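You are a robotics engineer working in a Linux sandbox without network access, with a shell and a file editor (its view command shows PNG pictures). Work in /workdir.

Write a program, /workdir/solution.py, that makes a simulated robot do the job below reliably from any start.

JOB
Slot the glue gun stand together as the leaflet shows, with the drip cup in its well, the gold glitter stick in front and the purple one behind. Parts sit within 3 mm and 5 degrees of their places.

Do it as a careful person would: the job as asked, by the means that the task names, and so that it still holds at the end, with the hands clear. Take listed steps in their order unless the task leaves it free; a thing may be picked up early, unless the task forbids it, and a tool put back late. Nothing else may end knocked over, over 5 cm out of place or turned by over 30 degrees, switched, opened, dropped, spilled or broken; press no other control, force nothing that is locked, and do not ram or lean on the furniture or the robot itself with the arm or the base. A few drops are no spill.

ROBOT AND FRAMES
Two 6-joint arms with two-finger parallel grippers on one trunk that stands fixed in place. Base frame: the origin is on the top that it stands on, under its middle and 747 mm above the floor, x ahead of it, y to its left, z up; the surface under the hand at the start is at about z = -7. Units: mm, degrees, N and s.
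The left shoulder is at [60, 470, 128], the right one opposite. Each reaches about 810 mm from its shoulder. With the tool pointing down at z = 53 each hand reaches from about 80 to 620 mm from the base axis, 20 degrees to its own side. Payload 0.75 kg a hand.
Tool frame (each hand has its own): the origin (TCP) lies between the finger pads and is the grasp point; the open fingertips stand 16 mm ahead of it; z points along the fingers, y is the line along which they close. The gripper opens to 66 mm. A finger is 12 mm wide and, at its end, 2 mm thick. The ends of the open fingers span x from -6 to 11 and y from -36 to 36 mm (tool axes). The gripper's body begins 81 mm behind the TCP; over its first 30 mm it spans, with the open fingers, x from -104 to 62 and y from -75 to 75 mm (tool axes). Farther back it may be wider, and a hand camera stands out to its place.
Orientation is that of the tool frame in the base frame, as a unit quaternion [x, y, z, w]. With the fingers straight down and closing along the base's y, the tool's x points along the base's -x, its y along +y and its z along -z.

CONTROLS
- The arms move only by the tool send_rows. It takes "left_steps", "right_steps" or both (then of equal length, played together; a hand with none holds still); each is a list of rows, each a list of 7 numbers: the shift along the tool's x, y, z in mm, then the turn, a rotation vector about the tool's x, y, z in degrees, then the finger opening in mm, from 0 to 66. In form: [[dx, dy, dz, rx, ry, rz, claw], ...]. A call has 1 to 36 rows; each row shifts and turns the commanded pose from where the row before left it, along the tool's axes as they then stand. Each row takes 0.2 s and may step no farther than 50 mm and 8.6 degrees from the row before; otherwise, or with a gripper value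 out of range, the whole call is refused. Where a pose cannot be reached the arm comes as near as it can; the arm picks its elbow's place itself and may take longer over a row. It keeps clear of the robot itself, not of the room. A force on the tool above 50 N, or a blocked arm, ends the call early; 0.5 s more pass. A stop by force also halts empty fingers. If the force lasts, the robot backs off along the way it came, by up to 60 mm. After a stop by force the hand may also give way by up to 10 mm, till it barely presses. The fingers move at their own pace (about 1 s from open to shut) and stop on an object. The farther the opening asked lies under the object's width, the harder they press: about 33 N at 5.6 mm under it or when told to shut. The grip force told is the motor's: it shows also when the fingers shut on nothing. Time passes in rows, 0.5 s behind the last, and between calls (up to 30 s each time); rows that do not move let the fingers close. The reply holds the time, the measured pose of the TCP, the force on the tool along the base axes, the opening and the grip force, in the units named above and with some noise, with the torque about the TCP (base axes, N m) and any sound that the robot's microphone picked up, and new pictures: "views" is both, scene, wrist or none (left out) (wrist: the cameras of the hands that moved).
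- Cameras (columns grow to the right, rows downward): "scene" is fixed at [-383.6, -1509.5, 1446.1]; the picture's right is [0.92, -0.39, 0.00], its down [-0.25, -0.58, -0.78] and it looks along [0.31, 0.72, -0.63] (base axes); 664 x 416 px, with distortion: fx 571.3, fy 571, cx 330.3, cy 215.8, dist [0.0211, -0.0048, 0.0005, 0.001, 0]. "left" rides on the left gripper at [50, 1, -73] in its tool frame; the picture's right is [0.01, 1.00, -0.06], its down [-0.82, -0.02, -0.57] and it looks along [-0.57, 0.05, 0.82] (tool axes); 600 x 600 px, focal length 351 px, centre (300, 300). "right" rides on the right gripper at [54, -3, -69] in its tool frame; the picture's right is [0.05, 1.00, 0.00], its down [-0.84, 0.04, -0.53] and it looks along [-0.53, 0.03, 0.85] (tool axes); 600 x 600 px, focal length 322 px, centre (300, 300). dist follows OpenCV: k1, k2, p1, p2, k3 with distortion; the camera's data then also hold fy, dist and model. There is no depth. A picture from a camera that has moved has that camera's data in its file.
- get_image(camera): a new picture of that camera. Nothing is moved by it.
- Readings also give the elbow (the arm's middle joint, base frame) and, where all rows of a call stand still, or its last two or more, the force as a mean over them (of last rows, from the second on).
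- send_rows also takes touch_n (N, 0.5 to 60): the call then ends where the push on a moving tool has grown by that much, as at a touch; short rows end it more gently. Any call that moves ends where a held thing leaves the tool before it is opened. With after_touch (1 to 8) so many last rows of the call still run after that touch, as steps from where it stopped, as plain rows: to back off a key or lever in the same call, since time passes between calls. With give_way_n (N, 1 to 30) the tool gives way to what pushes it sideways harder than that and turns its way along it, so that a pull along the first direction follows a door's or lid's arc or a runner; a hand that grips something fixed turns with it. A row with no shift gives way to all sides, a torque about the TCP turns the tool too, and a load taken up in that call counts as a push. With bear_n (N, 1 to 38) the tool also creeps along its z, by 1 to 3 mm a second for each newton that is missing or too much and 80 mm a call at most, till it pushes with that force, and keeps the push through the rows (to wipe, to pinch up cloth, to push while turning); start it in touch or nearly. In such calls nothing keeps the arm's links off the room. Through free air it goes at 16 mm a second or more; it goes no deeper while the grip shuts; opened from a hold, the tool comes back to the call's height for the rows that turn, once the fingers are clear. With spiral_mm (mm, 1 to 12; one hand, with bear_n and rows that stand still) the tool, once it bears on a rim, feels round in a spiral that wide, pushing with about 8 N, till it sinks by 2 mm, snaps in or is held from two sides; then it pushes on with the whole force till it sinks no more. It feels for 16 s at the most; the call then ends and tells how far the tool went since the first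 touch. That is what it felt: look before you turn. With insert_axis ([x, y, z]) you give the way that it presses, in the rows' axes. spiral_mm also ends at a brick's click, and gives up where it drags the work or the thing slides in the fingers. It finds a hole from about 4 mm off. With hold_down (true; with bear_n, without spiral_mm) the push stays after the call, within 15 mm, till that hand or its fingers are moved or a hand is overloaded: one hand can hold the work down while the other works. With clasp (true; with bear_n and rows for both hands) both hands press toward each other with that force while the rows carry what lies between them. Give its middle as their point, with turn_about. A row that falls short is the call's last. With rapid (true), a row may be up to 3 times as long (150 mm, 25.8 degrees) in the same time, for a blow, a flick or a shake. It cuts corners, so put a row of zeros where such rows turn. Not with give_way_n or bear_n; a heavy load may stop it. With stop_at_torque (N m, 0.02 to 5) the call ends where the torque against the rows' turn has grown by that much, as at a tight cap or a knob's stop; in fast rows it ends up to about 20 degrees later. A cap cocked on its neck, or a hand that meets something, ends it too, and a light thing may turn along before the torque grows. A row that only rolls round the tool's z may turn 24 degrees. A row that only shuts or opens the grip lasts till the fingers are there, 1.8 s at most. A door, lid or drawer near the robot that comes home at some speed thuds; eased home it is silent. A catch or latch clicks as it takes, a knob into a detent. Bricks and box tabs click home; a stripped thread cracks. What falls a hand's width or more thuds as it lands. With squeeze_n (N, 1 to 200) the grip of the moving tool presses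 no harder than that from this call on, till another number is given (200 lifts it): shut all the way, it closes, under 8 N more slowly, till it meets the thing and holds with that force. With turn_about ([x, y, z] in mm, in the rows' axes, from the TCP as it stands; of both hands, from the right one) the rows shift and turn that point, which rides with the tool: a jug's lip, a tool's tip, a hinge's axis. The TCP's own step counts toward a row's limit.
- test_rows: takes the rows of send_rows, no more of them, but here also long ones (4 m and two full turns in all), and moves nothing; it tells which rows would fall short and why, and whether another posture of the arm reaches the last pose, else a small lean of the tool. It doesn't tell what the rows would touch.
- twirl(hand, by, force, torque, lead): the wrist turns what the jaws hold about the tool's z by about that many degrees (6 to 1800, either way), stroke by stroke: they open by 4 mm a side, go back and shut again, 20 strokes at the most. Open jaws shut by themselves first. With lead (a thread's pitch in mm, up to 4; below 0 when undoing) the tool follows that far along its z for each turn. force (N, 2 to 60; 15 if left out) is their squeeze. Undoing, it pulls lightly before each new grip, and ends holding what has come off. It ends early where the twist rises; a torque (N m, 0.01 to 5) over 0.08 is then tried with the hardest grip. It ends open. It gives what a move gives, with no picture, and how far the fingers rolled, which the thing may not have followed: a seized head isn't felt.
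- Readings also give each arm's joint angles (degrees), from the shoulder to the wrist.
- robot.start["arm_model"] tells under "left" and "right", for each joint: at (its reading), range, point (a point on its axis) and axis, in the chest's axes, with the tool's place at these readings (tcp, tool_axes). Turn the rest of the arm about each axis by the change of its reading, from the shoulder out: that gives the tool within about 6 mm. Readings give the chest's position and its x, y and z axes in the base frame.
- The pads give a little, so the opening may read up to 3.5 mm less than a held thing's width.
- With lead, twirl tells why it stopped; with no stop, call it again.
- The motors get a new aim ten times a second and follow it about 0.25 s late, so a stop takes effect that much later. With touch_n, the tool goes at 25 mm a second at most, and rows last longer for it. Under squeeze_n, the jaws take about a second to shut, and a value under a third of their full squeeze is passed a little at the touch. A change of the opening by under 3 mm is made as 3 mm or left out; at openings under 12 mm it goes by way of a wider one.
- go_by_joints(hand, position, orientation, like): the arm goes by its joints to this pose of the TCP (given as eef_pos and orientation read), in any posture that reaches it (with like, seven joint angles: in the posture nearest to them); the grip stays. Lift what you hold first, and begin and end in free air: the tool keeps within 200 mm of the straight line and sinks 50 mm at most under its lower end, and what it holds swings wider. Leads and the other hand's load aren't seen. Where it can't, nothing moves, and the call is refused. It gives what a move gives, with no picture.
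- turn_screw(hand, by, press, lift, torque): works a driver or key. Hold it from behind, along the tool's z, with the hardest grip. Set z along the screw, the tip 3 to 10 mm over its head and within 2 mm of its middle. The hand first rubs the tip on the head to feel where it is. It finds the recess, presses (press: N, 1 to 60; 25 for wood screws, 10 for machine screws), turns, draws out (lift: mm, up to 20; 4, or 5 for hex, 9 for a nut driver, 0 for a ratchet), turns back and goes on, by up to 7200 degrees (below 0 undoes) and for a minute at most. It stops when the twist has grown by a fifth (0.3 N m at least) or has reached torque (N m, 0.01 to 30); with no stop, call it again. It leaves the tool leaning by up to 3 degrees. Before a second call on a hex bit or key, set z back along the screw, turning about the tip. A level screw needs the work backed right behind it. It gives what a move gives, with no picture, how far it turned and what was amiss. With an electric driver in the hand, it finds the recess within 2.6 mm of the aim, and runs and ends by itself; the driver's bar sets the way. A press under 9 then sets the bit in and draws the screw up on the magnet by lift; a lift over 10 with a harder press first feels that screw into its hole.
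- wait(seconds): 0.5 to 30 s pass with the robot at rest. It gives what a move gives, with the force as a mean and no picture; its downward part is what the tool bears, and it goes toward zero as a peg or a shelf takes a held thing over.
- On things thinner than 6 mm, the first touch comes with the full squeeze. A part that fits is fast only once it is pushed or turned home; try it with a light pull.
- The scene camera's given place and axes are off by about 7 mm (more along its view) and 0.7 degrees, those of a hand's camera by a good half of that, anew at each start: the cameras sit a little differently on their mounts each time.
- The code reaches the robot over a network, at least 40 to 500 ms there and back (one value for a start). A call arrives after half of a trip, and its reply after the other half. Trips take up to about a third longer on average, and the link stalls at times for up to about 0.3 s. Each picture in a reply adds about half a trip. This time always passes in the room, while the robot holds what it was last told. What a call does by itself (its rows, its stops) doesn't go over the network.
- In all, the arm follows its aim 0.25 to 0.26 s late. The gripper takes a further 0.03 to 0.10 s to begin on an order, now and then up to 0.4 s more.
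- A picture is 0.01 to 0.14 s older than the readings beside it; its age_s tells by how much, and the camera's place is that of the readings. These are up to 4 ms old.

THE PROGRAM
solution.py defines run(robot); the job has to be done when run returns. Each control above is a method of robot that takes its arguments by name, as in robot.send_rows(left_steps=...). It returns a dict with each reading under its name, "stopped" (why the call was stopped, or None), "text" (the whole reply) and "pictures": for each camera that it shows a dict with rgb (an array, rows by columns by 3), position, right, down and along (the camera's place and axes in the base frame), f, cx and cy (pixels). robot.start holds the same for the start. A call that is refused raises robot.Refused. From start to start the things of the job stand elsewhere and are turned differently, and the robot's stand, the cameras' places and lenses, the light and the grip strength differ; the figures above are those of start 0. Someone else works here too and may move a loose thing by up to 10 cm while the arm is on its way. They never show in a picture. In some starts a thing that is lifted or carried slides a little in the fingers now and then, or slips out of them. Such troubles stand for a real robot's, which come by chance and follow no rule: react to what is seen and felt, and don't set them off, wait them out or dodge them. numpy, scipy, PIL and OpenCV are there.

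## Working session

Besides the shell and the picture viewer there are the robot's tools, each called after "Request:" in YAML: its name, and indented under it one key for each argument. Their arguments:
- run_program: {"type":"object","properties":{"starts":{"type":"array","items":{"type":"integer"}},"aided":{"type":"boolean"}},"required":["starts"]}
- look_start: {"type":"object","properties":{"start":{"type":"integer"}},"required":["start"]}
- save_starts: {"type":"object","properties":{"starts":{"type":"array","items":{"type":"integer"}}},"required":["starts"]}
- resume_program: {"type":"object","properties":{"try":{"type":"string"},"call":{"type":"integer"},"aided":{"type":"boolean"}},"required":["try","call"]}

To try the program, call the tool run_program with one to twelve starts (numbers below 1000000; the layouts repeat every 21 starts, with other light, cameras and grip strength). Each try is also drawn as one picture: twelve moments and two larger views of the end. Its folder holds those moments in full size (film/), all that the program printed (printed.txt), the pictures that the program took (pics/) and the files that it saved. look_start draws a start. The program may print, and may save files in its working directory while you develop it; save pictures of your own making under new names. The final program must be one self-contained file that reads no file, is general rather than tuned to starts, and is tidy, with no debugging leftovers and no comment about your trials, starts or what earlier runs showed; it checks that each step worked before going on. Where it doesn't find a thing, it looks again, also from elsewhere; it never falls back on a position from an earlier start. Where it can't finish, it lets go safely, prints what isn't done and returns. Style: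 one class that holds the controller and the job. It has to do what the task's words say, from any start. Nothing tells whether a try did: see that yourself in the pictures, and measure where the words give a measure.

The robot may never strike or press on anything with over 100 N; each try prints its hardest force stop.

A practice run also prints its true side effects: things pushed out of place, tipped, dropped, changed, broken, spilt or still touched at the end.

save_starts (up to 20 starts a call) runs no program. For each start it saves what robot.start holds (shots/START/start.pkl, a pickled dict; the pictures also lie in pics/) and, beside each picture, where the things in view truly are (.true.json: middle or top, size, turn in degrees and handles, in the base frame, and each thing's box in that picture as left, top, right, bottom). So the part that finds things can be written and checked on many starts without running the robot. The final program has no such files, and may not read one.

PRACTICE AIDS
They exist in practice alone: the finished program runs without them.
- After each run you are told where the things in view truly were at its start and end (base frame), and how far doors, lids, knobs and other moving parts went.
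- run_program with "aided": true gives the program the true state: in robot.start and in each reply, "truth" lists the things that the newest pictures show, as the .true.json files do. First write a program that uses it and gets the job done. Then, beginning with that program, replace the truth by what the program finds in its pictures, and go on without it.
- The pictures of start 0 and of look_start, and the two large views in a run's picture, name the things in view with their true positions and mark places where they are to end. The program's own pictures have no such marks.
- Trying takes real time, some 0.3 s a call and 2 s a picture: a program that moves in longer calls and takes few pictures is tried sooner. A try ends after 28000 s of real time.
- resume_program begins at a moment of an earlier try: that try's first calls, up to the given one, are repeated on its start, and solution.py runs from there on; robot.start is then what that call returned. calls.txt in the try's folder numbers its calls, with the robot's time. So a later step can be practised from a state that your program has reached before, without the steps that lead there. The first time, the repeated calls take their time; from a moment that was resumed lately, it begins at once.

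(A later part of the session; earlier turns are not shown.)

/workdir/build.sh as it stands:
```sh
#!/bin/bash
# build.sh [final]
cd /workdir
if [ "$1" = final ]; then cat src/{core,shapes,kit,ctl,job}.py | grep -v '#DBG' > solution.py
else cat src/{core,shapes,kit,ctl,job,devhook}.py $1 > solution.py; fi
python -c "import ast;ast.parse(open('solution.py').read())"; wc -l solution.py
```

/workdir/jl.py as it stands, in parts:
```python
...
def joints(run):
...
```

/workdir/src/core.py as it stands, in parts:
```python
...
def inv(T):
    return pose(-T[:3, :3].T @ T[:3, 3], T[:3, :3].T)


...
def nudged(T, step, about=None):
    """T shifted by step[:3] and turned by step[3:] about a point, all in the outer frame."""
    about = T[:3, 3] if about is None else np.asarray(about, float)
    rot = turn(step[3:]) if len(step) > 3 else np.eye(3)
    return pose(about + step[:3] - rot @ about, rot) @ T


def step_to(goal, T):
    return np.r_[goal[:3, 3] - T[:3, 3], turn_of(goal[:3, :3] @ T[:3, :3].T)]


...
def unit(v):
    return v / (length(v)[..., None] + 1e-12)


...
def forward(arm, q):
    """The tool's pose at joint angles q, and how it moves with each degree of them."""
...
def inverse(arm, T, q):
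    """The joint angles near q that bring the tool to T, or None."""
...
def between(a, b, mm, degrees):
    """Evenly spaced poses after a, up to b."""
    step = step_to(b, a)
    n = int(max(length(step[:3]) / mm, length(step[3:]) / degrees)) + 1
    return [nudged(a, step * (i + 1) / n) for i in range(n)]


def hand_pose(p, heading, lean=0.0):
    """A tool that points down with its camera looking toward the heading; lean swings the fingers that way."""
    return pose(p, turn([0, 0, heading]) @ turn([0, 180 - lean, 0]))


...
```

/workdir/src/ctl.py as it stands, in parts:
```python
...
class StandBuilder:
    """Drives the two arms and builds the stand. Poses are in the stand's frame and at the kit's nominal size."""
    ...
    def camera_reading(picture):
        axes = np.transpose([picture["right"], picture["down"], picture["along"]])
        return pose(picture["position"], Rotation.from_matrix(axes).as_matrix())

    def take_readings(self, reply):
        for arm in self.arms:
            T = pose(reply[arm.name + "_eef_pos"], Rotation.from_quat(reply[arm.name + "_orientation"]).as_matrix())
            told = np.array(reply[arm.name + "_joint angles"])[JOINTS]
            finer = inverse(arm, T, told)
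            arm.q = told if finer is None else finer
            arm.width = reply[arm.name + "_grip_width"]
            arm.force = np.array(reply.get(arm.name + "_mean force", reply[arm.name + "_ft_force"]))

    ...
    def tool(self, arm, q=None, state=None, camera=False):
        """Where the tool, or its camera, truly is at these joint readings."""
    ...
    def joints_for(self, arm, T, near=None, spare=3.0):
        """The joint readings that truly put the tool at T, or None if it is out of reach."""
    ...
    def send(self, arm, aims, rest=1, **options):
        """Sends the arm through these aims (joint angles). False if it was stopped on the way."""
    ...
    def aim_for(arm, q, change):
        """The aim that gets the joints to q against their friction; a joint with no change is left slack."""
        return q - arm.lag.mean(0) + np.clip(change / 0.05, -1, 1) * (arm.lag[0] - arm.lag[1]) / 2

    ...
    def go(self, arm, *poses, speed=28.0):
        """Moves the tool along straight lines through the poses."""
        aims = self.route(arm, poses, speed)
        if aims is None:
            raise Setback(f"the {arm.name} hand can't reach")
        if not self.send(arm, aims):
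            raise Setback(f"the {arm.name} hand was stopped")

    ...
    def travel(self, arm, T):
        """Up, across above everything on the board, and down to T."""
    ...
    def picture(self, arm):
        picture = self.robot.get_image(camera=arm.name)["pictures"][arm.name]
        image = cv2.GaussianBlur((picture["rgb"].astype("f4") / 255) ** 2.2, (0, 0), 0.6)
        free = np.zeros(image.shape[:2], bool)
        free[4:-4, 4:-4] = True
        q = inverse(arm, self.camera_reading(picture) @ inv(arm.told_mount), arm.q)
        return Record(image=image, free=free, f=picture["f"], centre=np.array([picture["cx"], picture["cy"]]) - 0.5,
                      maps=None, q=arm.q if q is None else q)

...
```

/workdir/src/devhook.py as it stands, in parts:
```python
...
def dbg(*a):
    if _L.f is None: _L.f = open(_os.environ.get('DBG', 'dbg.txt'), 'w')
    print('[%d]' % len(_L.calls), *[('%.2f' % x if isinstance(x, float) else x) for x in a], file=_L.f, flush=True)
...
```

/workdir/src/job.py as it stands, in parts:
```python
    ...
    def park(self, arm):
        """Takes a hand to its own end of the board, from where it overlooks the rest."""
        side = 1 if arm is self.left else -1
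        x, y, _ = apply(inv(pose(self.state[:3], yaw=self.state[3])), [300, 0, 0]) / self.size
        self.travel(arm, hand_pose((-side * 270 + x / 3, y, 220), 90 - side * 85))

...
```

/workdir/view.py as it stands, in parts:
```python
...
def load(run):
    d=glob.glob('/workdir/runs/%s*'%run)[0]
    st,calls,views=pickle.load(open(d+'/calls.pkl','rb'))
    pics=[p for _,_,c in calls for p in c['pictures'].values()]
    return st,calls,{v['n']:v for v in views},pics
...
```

```bash
cd /workdir && python - <<'EOF'
import re
s=open('src/ctl.py').read()
old=s[s.index("            finer = inverse(arm, T, told)"):s.index("            arm.width = reply")]
new='''            near, rates = forward(arm, told)  # the pose's reading refines the rounded angles
            arm.q = told + np.linalg.solve(rates.T @ rates + np.eye(6), rates.T @ step_to(T, near))
'''
s=s.replace(old,new)
s=s.replace('''        q = inverse(arm, self.camera_reading(picture) @ inv(arm.told_mount), arm.q)
''','').replace("maps=None, q=arm.q if q is None else q)","maps=None, q=arm.q)")
open('src/ctl.py','w').write(s)
EOF
./build.sh; python jl.py 007 30 45; python jl.py 007 171 195; python - <<'EOF'
import sys; sys.path.insert(0,'/workdir')
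from view import *
st,calls,views,pics=load('007'); print(st['arm_model']['left'])
EOF
```

```text
1038 solution.py
32 l aim-q0  0.14 -0.42 -0.03  0.26 -0.38  0.88 | dq  0.11 -0.06  0.05  0.09 -0.19  0.77 | lag -0.03  0.36  0.09 -0.17  0.19 -0.12
33 l aim-q0  0.13 -0.40 -0.03 -1.11 -0.01 -0.54 | dq  0.07  0.03 -0.03 -0.96  0.16 -0.36 | lag -0.06  0.43  0.00  0.15  0.17  0.18
34 l aim-q0  0.13 -0.40 -0.02  0.66 -0.39  0.15 | dq  0.06  0.02 -0.01  0.62 -0.30 -0.05 | lag -0.07  0.42  0.02 -0.04  0.09 -0.20
35 l aim-q0  0.14 -0.38 -0.08 -0.86  0.40  0.63 | dq  0.02 -0.02  0.11 -0.53  0.02  0.06 | lag -0.12  0.35  0.19  0.33 -0.38 -0.57
36 l aim-q0  0.13 -0.39 -0.06  0.28  0.09  0.20 | dq  0.11 -0.04  0.05  0.30 -0.00  0.18 | lag -0.02  0.35  0.11  0.02 -0.10 -0.02
37 l aim-q0  0.13 -0.46  0.10 -0.83 -0.39  0.16 | dq  0.12  0.03 -0.05 -0.90 -0.04  0.24 | lag -0.01  0.49 -0.15 -0.07  0.35  0.07
38 l aim-q0  0.14 -0.45  0.05  0.14 -0.08  0.24 | dq  0.21 -0.01  0.25 -0.06 -0.16  0.17 | lag  0.07  0.44  0.20 -0.21 -0.09 -0.07
39 l aim-q0  0.11 -0.35 -0.14 -0.48 -0.25  0.69 | dq -0.01  0.01 -0.03 -0.35  0.01  0.65 | lag -0.11  0.36  0.11  0.13  0.26 -0.03
40 l aim-q0  0.12 -0.41 -0.01  0.00 -0.37 -0.59 | dq  0.02  0.01 -0.01  0.03  0.09 -0.08 | lag -0.10  0.42 -0.00  0.03  0.46  0.51
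41 l aim-q0  0.11 -0.41 -0.03 -0.21 -0.54 -0.69 | dq  0.07 -0.01  0.01 -0.31 -0.07 -0.03 | lag -0.04  0.40  0.04 -0.10  0.47  0.66
42 l aim-q0  0.09 -0.38 -0.07  0.12 -0.54 -0.20 | dq  0.07 -0.00 -0.01 -0.15  0.02  0.06 | lag -0.02  0.38  0.07 -0.26  0.56  0.26
43 l aim-q0  0.14 -0.35 -0.13 -0.03 -0.64 -0.52 | dq -0.01 -0.01  0.04  0.03 -0.34 -0.39 | lag -0.15  0.34  0.17  0.06  0.30  0.13
44 l aim-q0  0.14 -0.46  0.08  0.00  0.30  0.52 | dq -0.01 -0.01  0.03  0.01  0.06 -0.00 | lag -0.15  0.44 -0.05  0.01 -0.24 -0.52
172 r aim-q0  0.01 -0.39 -0.04  0.53 -0.27  0.06 | dq -0.02  0.01 -0.01  0.04  0.02  0.20 | lag -0.02  0.39  0.02 -0.48  0.29  0.14
173 r aim-q0 -0.03 -0.42  0.01  0.68 -0.38 -0.53 | dq  0.00 -0.02  0.05  0.54 -0.03 -0.55 | lag  0.03  0.40  0.03 -0.14  0.35 -0.01
174 r aim-q0 -0.02 -0.40 -0.03 -0.69 -0.41  0.57 | dq -0.00  0.00  0.01 -0.85 -0.23  0.48 | lag  0.01  0.40  0.04 -0.16  0.17 -0.09
175 r aim-q0 -0.04 -0.45  0.06  0.90  0.34 -0.33 | dq -0.00  0.02 -0.03  0.51  0.40 -0.02 | lag  0.04  0.47 -0.09 -0.39  0.06  0.32
176 r aim-q0 -0.02 -0.41 -0.01  0.40 -0.47 -0.43 | dq  0.01 -0.01  0.01  0.00 -0.01 -0.42 | lag  0.03  0.40  0.02 -0.39  0.46  0.01
177 r aim-q0 -0.03 -0.43  0.03  0.45 -0.65  0.46 | dq -0.03  0.00 -0.01  0.03 -0.20  0.42 | lag  0.00  0.43 -0.04 -0.42  0.46 -0.05
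178 r aim-q0 -0.05 -0.41  0.00  0.56 -0.48 -0.38 | dq  0.00  0.00  0.00  0.00  0.00  0.00 | lag  0.05  0.41 -0.00 -0.56  0.48  0.38
179 r aim-q0 -0.04 -0.40 -0.02  0.60 -0.51 -0.49 | dq  0.03 -0.00 -0.02 -0.03 -0.41 -0.19 | lag  0.07  0.40  0.00 -0.63  0.11  0.31
180 r aim-q0 -0.02 -0.40 -0.02  0.19  0.50 -0.03 | dq  0.01  0.01  0.03  0.01  0.28 -0.00 | lag  0.02  0.41  0.05 -0.18 -0.23  0.03
183 r aim-q0 -0.04 -0.37 -0.14 -0.20  0.38 -0.11 | dq -0.01 -0.02  0.02 -0.27  0.46 -0.10 | lag  0.03  0.35  0.16 -0.07  0.09  0.01
184 r aim-q0 -0.03 -0.53  0.21  0.74 -0.99  0.33 | dq -0.01 -0.03  0.01  0.43 -0.23  0.22 | lag  0.01  0.50 -0.20 -0.32  0.76 -0.11
185 r aim-q0 -0.04 -0.48  0.11 -0.21 -0.84 -0.13 | dq  0.02  0.05 -0.05 -0.30 -0.15  0.05 | lag  0.06  0.53 -0.16 -0.09  0.69  0.18
186 r aim-q0 -0.02 -0.45  0.08  0.45 -0.66 -0.05 | dq  0.01 -0.02 -0.00 -0.01 -0.27  0.01 | lag  0.02  0.43 -0.08 -0.45  0.39  0.06
187 r aim-q0 -0.02 -0.42  0.02  0.48  0.38 -0.39 | dq -0.02  0.04 -0.05  0.03  0.37 -0.03 | lag -0.00  0.46 -0.08 -0.45 -0.02  0.37
188 r aim-q0 -0.03 -0.39 -0.03  0.53 -0.49 -0.10 | dq  0.00 -0.02  0.03 -0.00 -0.20  0.01 | lag  0.04  0.37  0.07 -0.53  0.29  0.11
189 r aim-q0 -0.03 -0.42  0.02  0.56  0.12 -0.08 | dq  0.01 -0.01  0.04 -0.04 -0.11 -0.04 | lag  0.04  0.42  0.02 -0.60 -0.24  0.04
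190 r aim-q0 -0.02 -0.47  0.13  0.60  0.23 -0.10 | dq  0.01  0.01 -0.05  0.03  0.43  0.04 | lag  0.03  0.49 -0.18 -0.57  0.21  0.14
191 r aim-q0 -0.02 -0.39 -0.03  0.31 -0.52 -0.08 | dq -0.01  0.01  0.04  0.01 -0.32  0.01 | lag  0.00  0.40  0.08 -0.30  0.20  0.08
192 r aim-q0 -0.03 -0.45  0.08  0.64 -0.04 -0.07 | dq  0.00 -0.05  0.05  0.51 -0.04 -0.11 | lag  0.03  0.40 -0.03 -0.13  0.01 -0.05
193 r aim-q0 -0.04 -0.46  0.07 -0.40 -0.01 -0.10 | dq  0.00  0.01 -0.01 -0.32 -0.02  0.04 | lag  0.04  0.47 -0.09  0.08 -0.01  0.14
194 r aim-q0 -0.01 -0.47  0.12 -0.19  0.05 -0.01 | dq -0.01 -0.00 -0.01 -0.29  0.00 -0.03 | lag -0.00  0.47 -0.12 -0.10 -0.05 -0.02
195 r aim-q0 -0.03 -0.46  0.08  0.52  0.13 -0.07 | dq  0.00  0.01 -0.05 -0.01  0.53 -0.02 | lag  0.03  0.47 -0.13 -0.53  0.40  0.05
{'at': [62.1, 31.01, 0.0, 36.74, 0.01, 113.23, 61.71], 'range': [[-175.0, 175.0], [-104.0, 70.0], [0.0, 0.0], [2.0, 178.0], [-175.0, 175.0], [-105.0, 126.0], [-175.0, 175.0]], 'point': [[60.0, 470.0, -48.0], [60.0, 470.0, 0.0], [60.0, 470.0, 0.0], [156.2, 288.3, 226.5], [242.9, 124.7, 302.2], [286.2, 42.9, 340.0], [285.3, 44.5, 235.3]], 'axis': [[0.0, 0.0, -1.0], [0.8837, 0.468, 0.0], [0.0, 0.0, 0.0], [0.8837, 0.468, 0.0], [-0.4332, 0.818, -0.3786], [0.8838, 0.4679, -0.0001], [0.0082, -0.0152, 0.9999]], 'slides': [False, False, False, False, False, False, False], 'tcp': [284.6, 46.0, 140.3], 'tool_axes': [[-1.0, 0.006, 0.0075], [0.0061, 0.9999, 0.0151], [-0.0074, 0.0152, -0.9999]]}
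```

```bash
cd /workdir && mkdir -p exp && cat > exp/e1.py <<'EOF'

def _build(self):
    arm=self.right
    rng=np.random.default_rng(1)
    self.park(self.left)
    self.travel(arm,hand_pose((0,0,150),90,10))
    a0=inverse(arm,arm.aim,arm.q)
    play=np.array([.2,1.0,.5,.3,.3,.3])
    for jig in (0,1):
        for i in range(6):
            a=a0.copy();a[i]-=2*play[i];self.send(arm,[a],rest=1)
            for sgn in (1,-1):
                a[i]+=sgn*play[i]*1.4
                for _ in range(9):
                    a[i]+=sgn*rng.uniform(.03,.16)
                    b=a.copy();b[2 if i==1 else 1]+=(.35 if i==1 else .5)
                    dbg('J',jig,i,sgn)
                    self.send(arm,[b,a] if jig else [a,a],rest=1)
            for f in (2,-1.5,1.2,-1,.8,-.6,0): self.send(arm,[a0+f*play]*2,rest=0)
StandBuilder.build=_build
EOF
./build.sh exp/e1.py
```

```text
1058 solution.py
```

Request:
run_program:
  starts: [0]
  aided: true

```text
start 0: the program ran to its end; ended at 463 s after 314 calls; force stops 0; side effects: none; picture: runs/008_start0/film.png
truly, at the start (base frame, mm): stand side middle [261.0, 202.0, 48.0], turned -91.0 degrees; stand side middle [345.0, 201.0, 48.0], turned -91.0 degrees; nozzle rest middle [279.0, -291.0, 30.0], turned 179.0 degrees; barrel rest middle [280.0, -217.0, 33.0], turned 179.0 degrees; drip cup middle [422.0, 93.0, 15.0], turned 24.0 degrees; gold glitter stick middle [415.0, -214.0, 55.0], turned -83.0 degrees; purple glitter stick middle [414.0, -262.0, 55.0], turned -146.0 degrees; stand base middle [303.0, -28.0, 11.0], turned -91.0 degrees; glue gun stand project board middle [342.0, -28.0, 6.0], turned -91.0 degrees; glue gun stand leaflet middle [615.0, -32.0, 125.0], turned -91.0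 degrees
truly, at the end (base frame, mm): stand side middle [261.0, 202.0, 48.0], turned -91.0 degrees; stand side middle [345.0, 201.0, 48.0], turned -91.0 degrees; nozzle rest middle [279.0, -291.0, 30.0], turned 179.0 degrees; barrel rest middle [280.0, -217.0, 33.0], turned 179.0 degrees; drip cup middle [422.0, 93.0, 15.0], turned 24.0 degrees; gold glitter stick middle [415.0, -214.0, 55.0], turned -83.0 degrees; purple glitter stick middle [414.0, -262.0, 55.0], turned -146.0 degrees; stand base middle [303.0, -28.0, 11.0], turned -91.0 degrees; glue gun stand project board middle [342.0, -28.0, 6.0], turned -91.0 degrees; glue gun stand leaflet middle [615.0, -32.0, 125.0], turned -91.0 degrees; yellow t-shirt middle [274.0, 529.0, 28.0], its own corners (two of the hem, then the upper outer ends) [[213.0, 505.0, -6.0], [264.0, 552.0, -6.0], [379.0, 517.0, -6.0], [297.0, 489.0, -6.0]], the middle of its top edge [289.0, 507.0, 69.0], 17% lying open; brush pot middle [654.0, 320.0, 40.0], turned 122.0 degrees; cactus middle [558.0, 533.0, 73.0], turned 58.0 degrees
```

```bash
cd /workdir && cat > t10.py <<'EOF'
from jl import *
import re,collections
o={r.i:r for r in joints(sys.argv[1])}
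D=collections.defaultdict(list)
for l in open(glob.glob('runs/%s*'%sys.argv[1])[0]+'/dbg.txt'):
    m=re.match(r'\[(\d+)\] J (\d) (\d) (-?\d)',l)
    if m: n,jig,i,s=map(int,m.groups());r=o[n+1];D[i,s,jig].append((r.q[i]-r.aims[-1][i],r.q[i]-r.q0[i]))
for k in sorted(D): print(k,'lag',' '.join('%5.2f'%x[0] for x in D[k]),' dq',' '.join('%5.2f'%x[1] for x in D[k]))
EOF
python t10.py 008; tail -1 runs/008*/dbg.txt
```

```text
(0, -1, 0) lag  0.18  0.12  0.12  0.13  0.19  0.18  0.21  0.26  0.25  dq  0.00 -0.19 -0.10 -0.07 -0.07 -0.08 -0.06  0.00 -0.09
(0, -1, 1) lag  0.00  0.03 -0.00  0.12  0.20  0.11  0.09  0.11  0.11  dq -0.30 -0.09 -0.11  0.01 -0.06 -0.21 -0.10 -0.07 -0.08
(0, 1, 0) lag -0.25 -0.01  0.02  0.05 -0.02 -0.05 -0.17 -0.17 -0.14  dq -0.02  0.40  0.07  0.19  0.00  0.05  0.02  0.07  0.15
(0, 1, 1) lag -0.06 -0.08 -0.01 -0.06 -0.13  0.05 -0.09 -0.13 -0.05  dq  0.06  0.04  0.14 -0.01 -0.01  0.31 -0.02 -0.00  0.16
(1, -1, 0) lag  1.13  1.19  1.34  1.26  1.29  1.25  1.36  1.48  1.48  dq  0.04  0.00  0.00 -0.19  0.00 -0.16 -0.01  0.00 -0.15
(1, -1, 1) lag  1.23  1.13  1.30  1.33  1.40  1.35  1.26  1.34  1.38  dq -0.29 -0.21  0.02 -0.09 -0.01 -0.11 -0.17  0.01 -0.00
(1, 1, 0) lag -0.07 -0.14 -0.24 -0.32 -0.25 -0.37 -0.49 -0.27 -0.38  dq -0.05  0.00  0.02 -0.00  0.15  0.03  0.03  0.35  0.00
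(1, 1, 1) lag -0.25 -0.27 -0.08  0.03 -0.03 -0.14 -0.11  0.11 -0.00  dq  0.14  0.02  0.27  0.17  0.02 -0.00  0.19  0.35  0.01
(2, -1, 0) lag  0.53  0.39  0.19  0.15  0.01 -0.13 -0.05  0.02 -0.09  dq -0.17 -0.25 -0.31 -0.10 -0.27 -0.27 -0.05  0.00 -0.22
(2, -1, 1) lag  0.01  0.05  0.01  0.04  0.14 -0.20 -0.26 -0.11  0.07  dq -0.30 -0.02 -0.16 -0.01  0.00 -0.37 -0.23  0.06  0.02
(2, 1, 0) lag -0.37 -0.48 -0.13 -0.17 -0.29 -0.19 -0.28 -0.32 -0.11  dq  0.01  0.00  0.43  0.00  0.00  0.25  0.02  0.00  0.37
(2, 1, 1) lag -0.48 -0.55 -0.63 -0.39 -0.27 -0.32 -0.34 -0.47 -0.52  dq  0.43  0.06 -0.00  0.37  0.20  0.01  0.11 -0.01  0.00
(3, -1, 0) lag -0.07  0.08  0.14  0.20  0.14  0.13  0.09  0.15  0.06  dq -0.17  0.00  0.00  0.00 -0.18 -0.13 -0.20  0.00 -0.18
(3, -1, 1) lag  0.07 -0.03 -0.00 -0.05  0.03  0.07  0.14  0.15  0.06  dq -0.20 -0.21 -0.05 -0.13 -0.02  0.01 -0.02 -0.15 -0.15
(3, 1, 0) lag -0.34 -0.38 -0.53 -0.66 -0.13 -0.22 -0.29 -0.32 -0.44  dq  0.05  0.00  0.00  0.00  0.67  0.00  0.00  0.00  0.00
(3, 1, 1) lag -0.39 -0.42 -0.48 -0.46 -0.45 -0.55 -0.14 -0.25 -0.23  dq  0.02  0.10  0.04  0.08  0.10  0.04  0.47  0.06  0.15
(4, -1, 0) lag  0.37  0.34  0.42  0.55  0.60  0.73  0.78 -0.00  0.07  dq -0.15 -0.15  0.00  0.01  0.00  0.00  0.00 -0.87  0.01
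(4, -1, 1) lag  0.11  0.22  0.19  0.23  0.17  0.11  0.22  0.29  0.42  dq -0.52 -0.02 -0.14 -0.04 -0.18 -0.10  0.01  0.00  0.05
(4, 1, 0) lag -0.03 -0.12 -0.22 -0.26 -0.38  0.44  0.31  0.16  0.04  dq  0.56  0.00  0.00  0.00  0.00  0.97  0.00  0.00 -0.00
(4, 1, 1) lag -0.05  0.22  0.08  0.51  0.53  0.42  0.10  0.12  0.08  dq  0.14  0.36 -0.08  0.56  0.07 -0.05 -0.16  0.08  0.11
(5, -1, 0) lag -0.02  0.10  0.18  0.22  0.33  0.41  0.48  0.58  0.20  dq  0.00 -0.00 -0.01 -0.10  0.00 -0.06  0.00  0.00 -0.44
(5, -1, 1) lag -0.02  0.11  0.23  0.23  0.37  0.21  0.18  0.22 -0.17  dq -0.58  0.00  0.05 -0.04  0.00 -0.26 -0.16 -0.06 -0.50
(5, 1, 0) lag -0.24 -0.29 -0.15 -0.18 -0.24 -0.32 -0.37 -0.48 -0.56  dq -0.02  0.00  0.22  0.00  0.00  0.00  0.00  0.00  0.00
(5, 1, 1) lag -0.03 -0.09 -0.20 -0.03 -0.10 -0.21 -0.30  0.17  0.07  dq  0.20  0.00  0.00  0.24  0.06  0.00  0.06  0.60  0.01
[314] real time 261.20 cpu 1.44
```

```bash
cd /workdir && cat > exp/e2.py <<'EOF'

def _build(self):
    rng=np.random.default_rng(1)
    for arm in sorted(self.arms, key=lambda a: -self.tool(a)[2, 3]): self.park(arm)
    for arm,hd,lean in ((self.right,90,10),(self.left,0,20)):
        self.travel(arm,hand_pose((0,0,150),hd,lean))
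        for trial in range(7):
          for S in range(4):
            G=hand_pose((rng.uniform(-20,20),rng.uniform(-30,30),80),hd,lean)
            t=unit(step_to(self.tool(arm,arm.q+[.01,0,0,0,0,0]),self.tool(arm))[:3])
            slope=np.array([0,0,1.])+t*(.35 if S!=2 else 0)
            self.go(arm,nudged(G,slope*40))
            bias=np.zeros(6);errs=[];at=nudged(G,slope*40)
            for s in (14,7,3,0,-4):
                T=nudged(G,slope*s if s>0 else [0,0,s]);A=nudged(T,bias)
                q=self.joints_for(arm,at,arm.q);aims=[]
                for X in between(at,A,6 if s>10 else 2,5):
                    q2=self.joints_for(arm,X,q);aims.append(q2 if S in(0,3) else self.aim_for(arm,q2,q2-q));q=q2
                if S==3: aims=[a+[0,0,0,w,0,w] for a in aims for w in (.3,-.3)]+[aims[-1]+[0,0,0,w,0,w] for w in(.2,-.2,0)]
                self.send(arm,aims,rest=0);at=A
                e=step_to(T,self.tool(arm));errs.append(e)
                if s>0: bias=bias+e*(1 if s>10 else .7)*[1,1,1,s>10,s>10,1]
            dbg('E',arm.name,S,' '.join('%.2f'%x for x in np.ravel(errs)))
        self.park(arm)
StandBuilder.build=_build
EOF
./build.sh exp/e2.py
```

```text
1063 solution.py
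```

Request:
run_program:
  starts: [0,3,13]
  aided: true

```text
start 0: the program ran to its end; ended at 668 s after 344 calls; force stops 0; side effects: none; picture: runs/009_start0/film.png
truly, at the start (base frame, mm): stand side middle [261.0, 202.0, 48.0], turned -91.0 degrees; stand side middle [345.0, 201.0, 48.0], turned -91.0 degrees; nozzle rest middle [279.0, -291.0, 30.0], turned 179.0 degrees; barrel rest middle [280.0, -217.0, 33.0], turned 179.0 degrees; drip cup middle [422.0, 93.0, 15.0], turned 24.0 degrees; gold glitter stick middle [415.0, -214.0, 55.0], turned -83.0 degrees; purple glitter stick middle [414.0, -262.0, 55.0], turned -146.0 degrees; stand base middle [303.0, -28.0, 11.0], turned -91.0 degrees; glue gun stand project board middle [342.0, -28.0, 6.0], turned -91.0 degrees; glue gun stand leaflet middle [615.0, -32.0, 125.0], turned -91.0 degrees
truly, at the end (base frame, mm): stand side middle [261.0, 202.0, 48.0], turned -91.0 degrees; stand side middle [345.0, 201.0, 48.0], turned -91.0 degrees; nozzle rest middle [279.0, -291.0, 30.0], turned 179.0 degrees; barrel rest middle [280.0, -217.0, 33.0], turned 179.0 degrees; drip cup middle [422.0, 93.0, 15.0], turned 24.0 degrees; gold glitter stick middle [415.0, -214.0, 55.0], turned -83.0 degrees; purple glitter stick middle [414.0, -262.0, 55.0], turned -146.0 degrees; stand base middle [303.0, -28.0, 11.0], turned -91.0 degrees; glue gun stand project board middle [342.0, -28.0, 6.0], turned -91.0 degrees; yellow t-shirt middle [274.0, 529.0, 28.0], its own corners (two of the hem, then the upper outer ends) [[213.0, 505.0, -6.0], [264.0, 552.0, -6.0], [379.0, 517.0, -6.0], [297.0, 489.0, -6.0]], the middle of its top edge [289.0, 507.0, 69.0], 17% lying open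; grey-potted succulent middle [614.0, -491.0, 45.0], turned -154.0 degrees; brush pot middle [654.0, 320.0, 40.0], turned 122.0 degrees; glue gun stand leaflet middle [615.0, -32.0, 125.0], turned -91.0 degrees; cactus middle [558.0, 533.0, 73.0], turned 58.0 degrees

start 3: the program ran to its end; ended at 683 s after 344 calls; force stops 0; side effects: none; picture: runs/009_start3/film.png
truly, at the start (base frame, mm): stand side middle [261.0, 224.0, 51.0], turned -89.0 degrees; stand side middle [345.0, 225.0, 51.0], turned -89.0 degrees; nozzle rest middle [292.0, -191.0, 33.0], turned -179.0 degrees; barrel rest middle [293.0, -265.0, 36.0], turned -179.0 degrees; drip cup middle [410.0, 118.0, 17.0], turned -132.0 degrees; gold glitter stick middle [425.0, -185.0, 57.0], turned -119.0 degrees; purple glitter stick middle [426.0, -233.0, 57.0], turned 131.0 degrees; stand base middle [309.0, -3.0, 13.0], turned -89.0 degrees; glue gun stand project board middle [348.0, -2.0, 8.0], turned -89.0 degrees; glue gun stand leaflet middle [618.0, 36.0, 128.0], turned -89.0 degrees
truly, at the end (base frame, mm): stand side middle [261.0, 224.0, 51.0], turned -89.0 degrees; stand side middle [345.0, 225.0, 51.0], turned -89.0 degrees; nozzle rest middle [292.0, -191.0, 33.0], turned -179.0 degrees; barrel rest middle [293.0, -265.0, 36.0], turned -179.0 degrees; drip cup middle [410.0, 118.0, 17.0], turned -132.0 degrees; gold glitter stick middle [425.0, -185.0, 57.0], turned -119.0 degrees; purple glitter stick middle [426.0, -233.0, 57.0], turned 131.0 degrees; stand base middle [309.0, -3.0, 13.0], turned -89.0 degrees; glue gun stand project board middle [348.0, -2.0, 8.0], turned -89.0 degrees; yellow t-shirt middle [265.0, 553.0, 30.0], its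 own corners (two of the hem, then the upper outer ends) [[205.0, 527.0, -4.0], [255.0, 575.0, -4.0], [371.0, 543.0, -3.0], [289.0, 514.0, -4.0]], the middle of its top edge [281.0, 531.0, 72.0], 17% lying open; glue gun stand leaflet middle [618.0, 36.0, 128.0], turned -89.0 degrees; white-potted succulent middle [670.0, -437.0, 48.0], turned -81.0 degrees

start 13: the program ran to its end; ended at 551 s after 344 calls; force stops 0; side effects: none; picture: runs/009_start13/film.png
truly, at the start (base frame, mm): stand side middle [282.0, 80.0, 46.0], turned -90.0 degrees; stand side middle [362.0, 80.0, 46.0], turned -90.0 degrees; nozzle rest middle [302.0, -362.0, 25.0], turned 180.0 degrees; barrel rest middle [307.0, -313.0, 32.0], turned -180.0 degrees; drip cup middle [426.0, 25.0, 14.0], turned -12.0 degrees; gold glitter stick middle [433.0, -309.0, 52.0], turned -117.0 degrees; purple glitter stick middle [433.0, -354.0, 52.0], turned 26.0 degrees; stand base middle [325.0, -135.0, 10.0], turned -90.0 degrees; glue gun stand project board middle [363.0, -135.0, 6.0], turned -90.0 degrees; glue gun stand leaflet middle [632.0, -125.0, 126.0], turned -89.0 degrees
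truly, at the end (base frame, mm): stand side middle [282.0, 80.0, 46.0], turned -90.0 degrees; stand side middle [362.0, 80.0, 46.0], turned -90.0 degrees; nozzle rest middle [302.0, -362.0, 25.0], turned 180.0 degrees; barrel rest middle [307.0, -313.0, 32.0], turned -180.0 degrees; drip cup middle [426.0, 25.0, 14.0], turned -12.0 degrees; gold glitter stick middle [433.0, -309.0, 52.0], turned -117.0 degrees; purple glitter stick middle [433.0, -354.0, 52.0], turned 26.0 degrees; yellow t-shirt middle [285.0, 421.0, 28.0], its own corners (two of the hem, then the upper outer ends) [[225.0, 396.0, -5.0], [275.0, 443.0, -5.0], [391.0, 410.0, -5.0], [309.0, 382.0, -6.0]], the middle of its top edge [301.0, 399.0, 70.0], 17% lying open; stand base middle [325.0, -135.0, 10.0], turned -90.0 degrees; glue gun stand project board middle [363.0, -135.0, 6.0], turned -90.0 degrees; glue gun stand leaflet middle [632.0, -125.0, 126.0], turned -89.0 degrees
```

```bash
cd /workdir; cat > t11.py <<'EOF'
import sys,glob,collections,numpy as np
np.set_printoptions(precision=2,suppress=True,linewidth=200)
for d in sorted(glob.glob('runs/%s*'%sys.argv[1])):
    D=collections.defaultdict(list)
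    for l in open(d+'/dbg.txt'):
        w=l.split()
        if w[1]=='E': D[w[2],w[3]].append(np.array(w[4:],float).reshape(-1,6))
    print(d,l.strip())
    for k in sorted(D):
        a=np.array(D[k]);print(k,'rms xy per stop',np.sqrt((a[...,:2]**2).sum(2).mean(0)),'gate mean',a[:,-2].mean(0),'sd',a[:,-2].std(0))
EOF
python t11.py 009
```

```text
runs/009_start0 [344] real time 398.03 cpu 3.24
('left', '0') rms xy per stop [1.02 0.86 0.53 0.86 0.83] gate mean [-0.24 -0.11 -0.57 -0.07  0.1  -0.07] sd [0.17 0.8  0.43 0.13 0.22 0.14]
('left', '1') rms xy per stop [0.86 0.76 0.72 0.7  0.59] gate mean [ 0.24  0.26  0.17  0.06 -0.05  0.04] sd [0.4  0.46 0.63 0.12 0.19 0.07]
('left', '2') rms xy per stop [1.16 0.99 1.45 1.09 1.2 ] gate mean [ 0.19  0.17  0.67  0.18 -0.27 -0.07] sd [1.03 0.27 1.64 0.23 0.21 0.18]
('left', '3') rms xy per stop [1.21 0.77 0.55 0.54 0.78] gate mean [-0.09 -0.03 -0.34  0.    0.06  0.04] sd [0.36 0.4  1.07 0.09 0.19 0.06]
('right', '0') rms xy per stop [1.65 0.94 0.87 0.61 0.61] gate mean [-0.01  0.1   0.24 -0.07  0.03  0.04] sd [0.49 0.35 1.07 0.13 0.12 0.04]
('right', '1') rms xy per stop [1.15 0.94 0.84 0.64 0.68] gate mean [ 0.21  0.02  0.25 -0.07  0.1   0.07] sd [0.39 0.46 0.94 0.1  0.04 0.1 ]
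('right', '2') rms xy per stop [1.44 1.31 1.05 1.11 0.94] gate mean [ 0.18 -0.52 -0.61  0.    0.06  0.13] sd [0.43 0.86 1.15 0.28 0.22 0.19]
('right', '3') rms xy per stop [0.87 0.88 0.61 0.68 0.75] gate mean [-0.01 -0.19 -0.28 -0.04 -0.07  0.06] sd [0.43 0.49 0.96 0.1  0.17 0.06]
runs/009_start13 [344] real time 335.49 cpu 3.15
('left', '0') rms xy per stop [0.81 0.86 0.99 0.81 0.87] gate mean [-0.09  0.    0.    0.17 -0.03  0.01] sd [0.47 0.65 0.42 0.2  0.33 0.14]
('left', '1') rms xy per stop [1.38 1.07 0.6  0.92 1.08] gate mean [ 0.38 -0.02  0.26  0.07  0.01  0.03] sd [0.58 0.6  1.3  0.11 0.13 0.06]
('left', '2') rms xy per stop [1.34 1.31 0.98 1.12 1.13] gate mean [ 0.27 -0.25 -0.14  0.01 -0.   -0.04] sd [0.63 0.85 1.4  0.13 0.14 0.1 ]
('left', '3') rms xy per stop [0.67 0.89 0.83 0.8  0.91] gate mean [ 0.03 -0.03 -0.02  0.14 -0.02  0.05] sd [0.53 0.6  0.74 0.05 0.16 0.1 ]
('right', '0') rms xy per stop [0.95 0.8  0.9  0.86 0.75] gate mean [-0.01 -0.02  0.19 -0.16  0.09  0.01] sd [0.53 0.67 0.52 0.21 0.13 0.08]
('right', '1') rms xy per stop [2.12 1.15 0.84 0.77 0.64] gate mean [ 0.05 -0.22  0.1   0.05 -0.14  0.07] sd [0.61 0.4  1.26 0.1  0.23 0.12]
('right', '2') rms xy per stop [2.09 1.43 1.03 0.89 0.84] gate mean [-0.27  0.1   0.76  0.02  0.05 -0.06] sd [0.48 0.69 1.35 0.14 0.14 0.16]
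('right', '3') rms xy per stop [0.6  0.74 0.94 0.6  0.85] gate mean [ 0.41  0.11 -0.36  0.02 -0.07  0.04] sd [0.3  0.31 1.5  0.09 0.19 0.15]
runs/009_start3 [344] real time 406.65 cpu 3.19
('left', '0') rms xy per stop [1.21 0.71 1.02 0.87 1.  ] gate mean [ 0.07  0.17 -0.12  0.05 -0.2  -0.01] sd [0.62 0.57 1.32 0.13 0.35 0.1 ]
('left', '1') rms xy per stop [1.99 0.78 0.88 0.89 1.09] gate mean [ 0.23  0.27  0.82  0.19 -0.07 -0.07] sd [0.36 0.73 1.55 0.2  0.17 0.15]
('left', '2') rms xy per stop [1.09 1.71 0.87 1.3  0.64] gate mean [ 0.45 -0.33 -0.43  0.06 -0.12 -0.11] sd [0.77 0.89 1.69 0.23 0.3  0.23]
('left', '3') rms xy per stop [1.26 0.94 0.84 0.96 1.11] gate mean [ 0.37 -0.12 -0.2  -0.01  0.01 -0.06] sd [0.56 0.67 2.07 0.19 0.18 0.07]
('right', '0') rms xy per stop [2.15 1.1  0.77 0.46 0.59] gate mean [-0.09 -0.21 -0.26 -0.05  0.04 -0.02] sd [0.29 0.27 0.43 0.08 0.3  0.19]
('right', '1') rms xy per stop [0.74 0.84 0.98 0.96 0.92] gate mean [ 0.11  0.11  0.24 -0.09  0.05 -0.02] sd [0.81 0.5  1.07 0.13 0.14 0.12]
('right', '2') rms xy per stop [0.84 0.88 0.71 0.68 0.6 ] gate mean [-0.22  0.13  0.8  -0.04  0.13 -0.01] sd [0.58 0.25 1.22 0.16 0.14 0.2 ]
('right', '3') rms xy per stop [1.87 1.05 1.01 0.46 0.68] gate mean [-0.22  0.08 -0.24  0.02  0.08  0.07] sd [0.34 0.21 1.01 0.12 0.11 0.06]
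```

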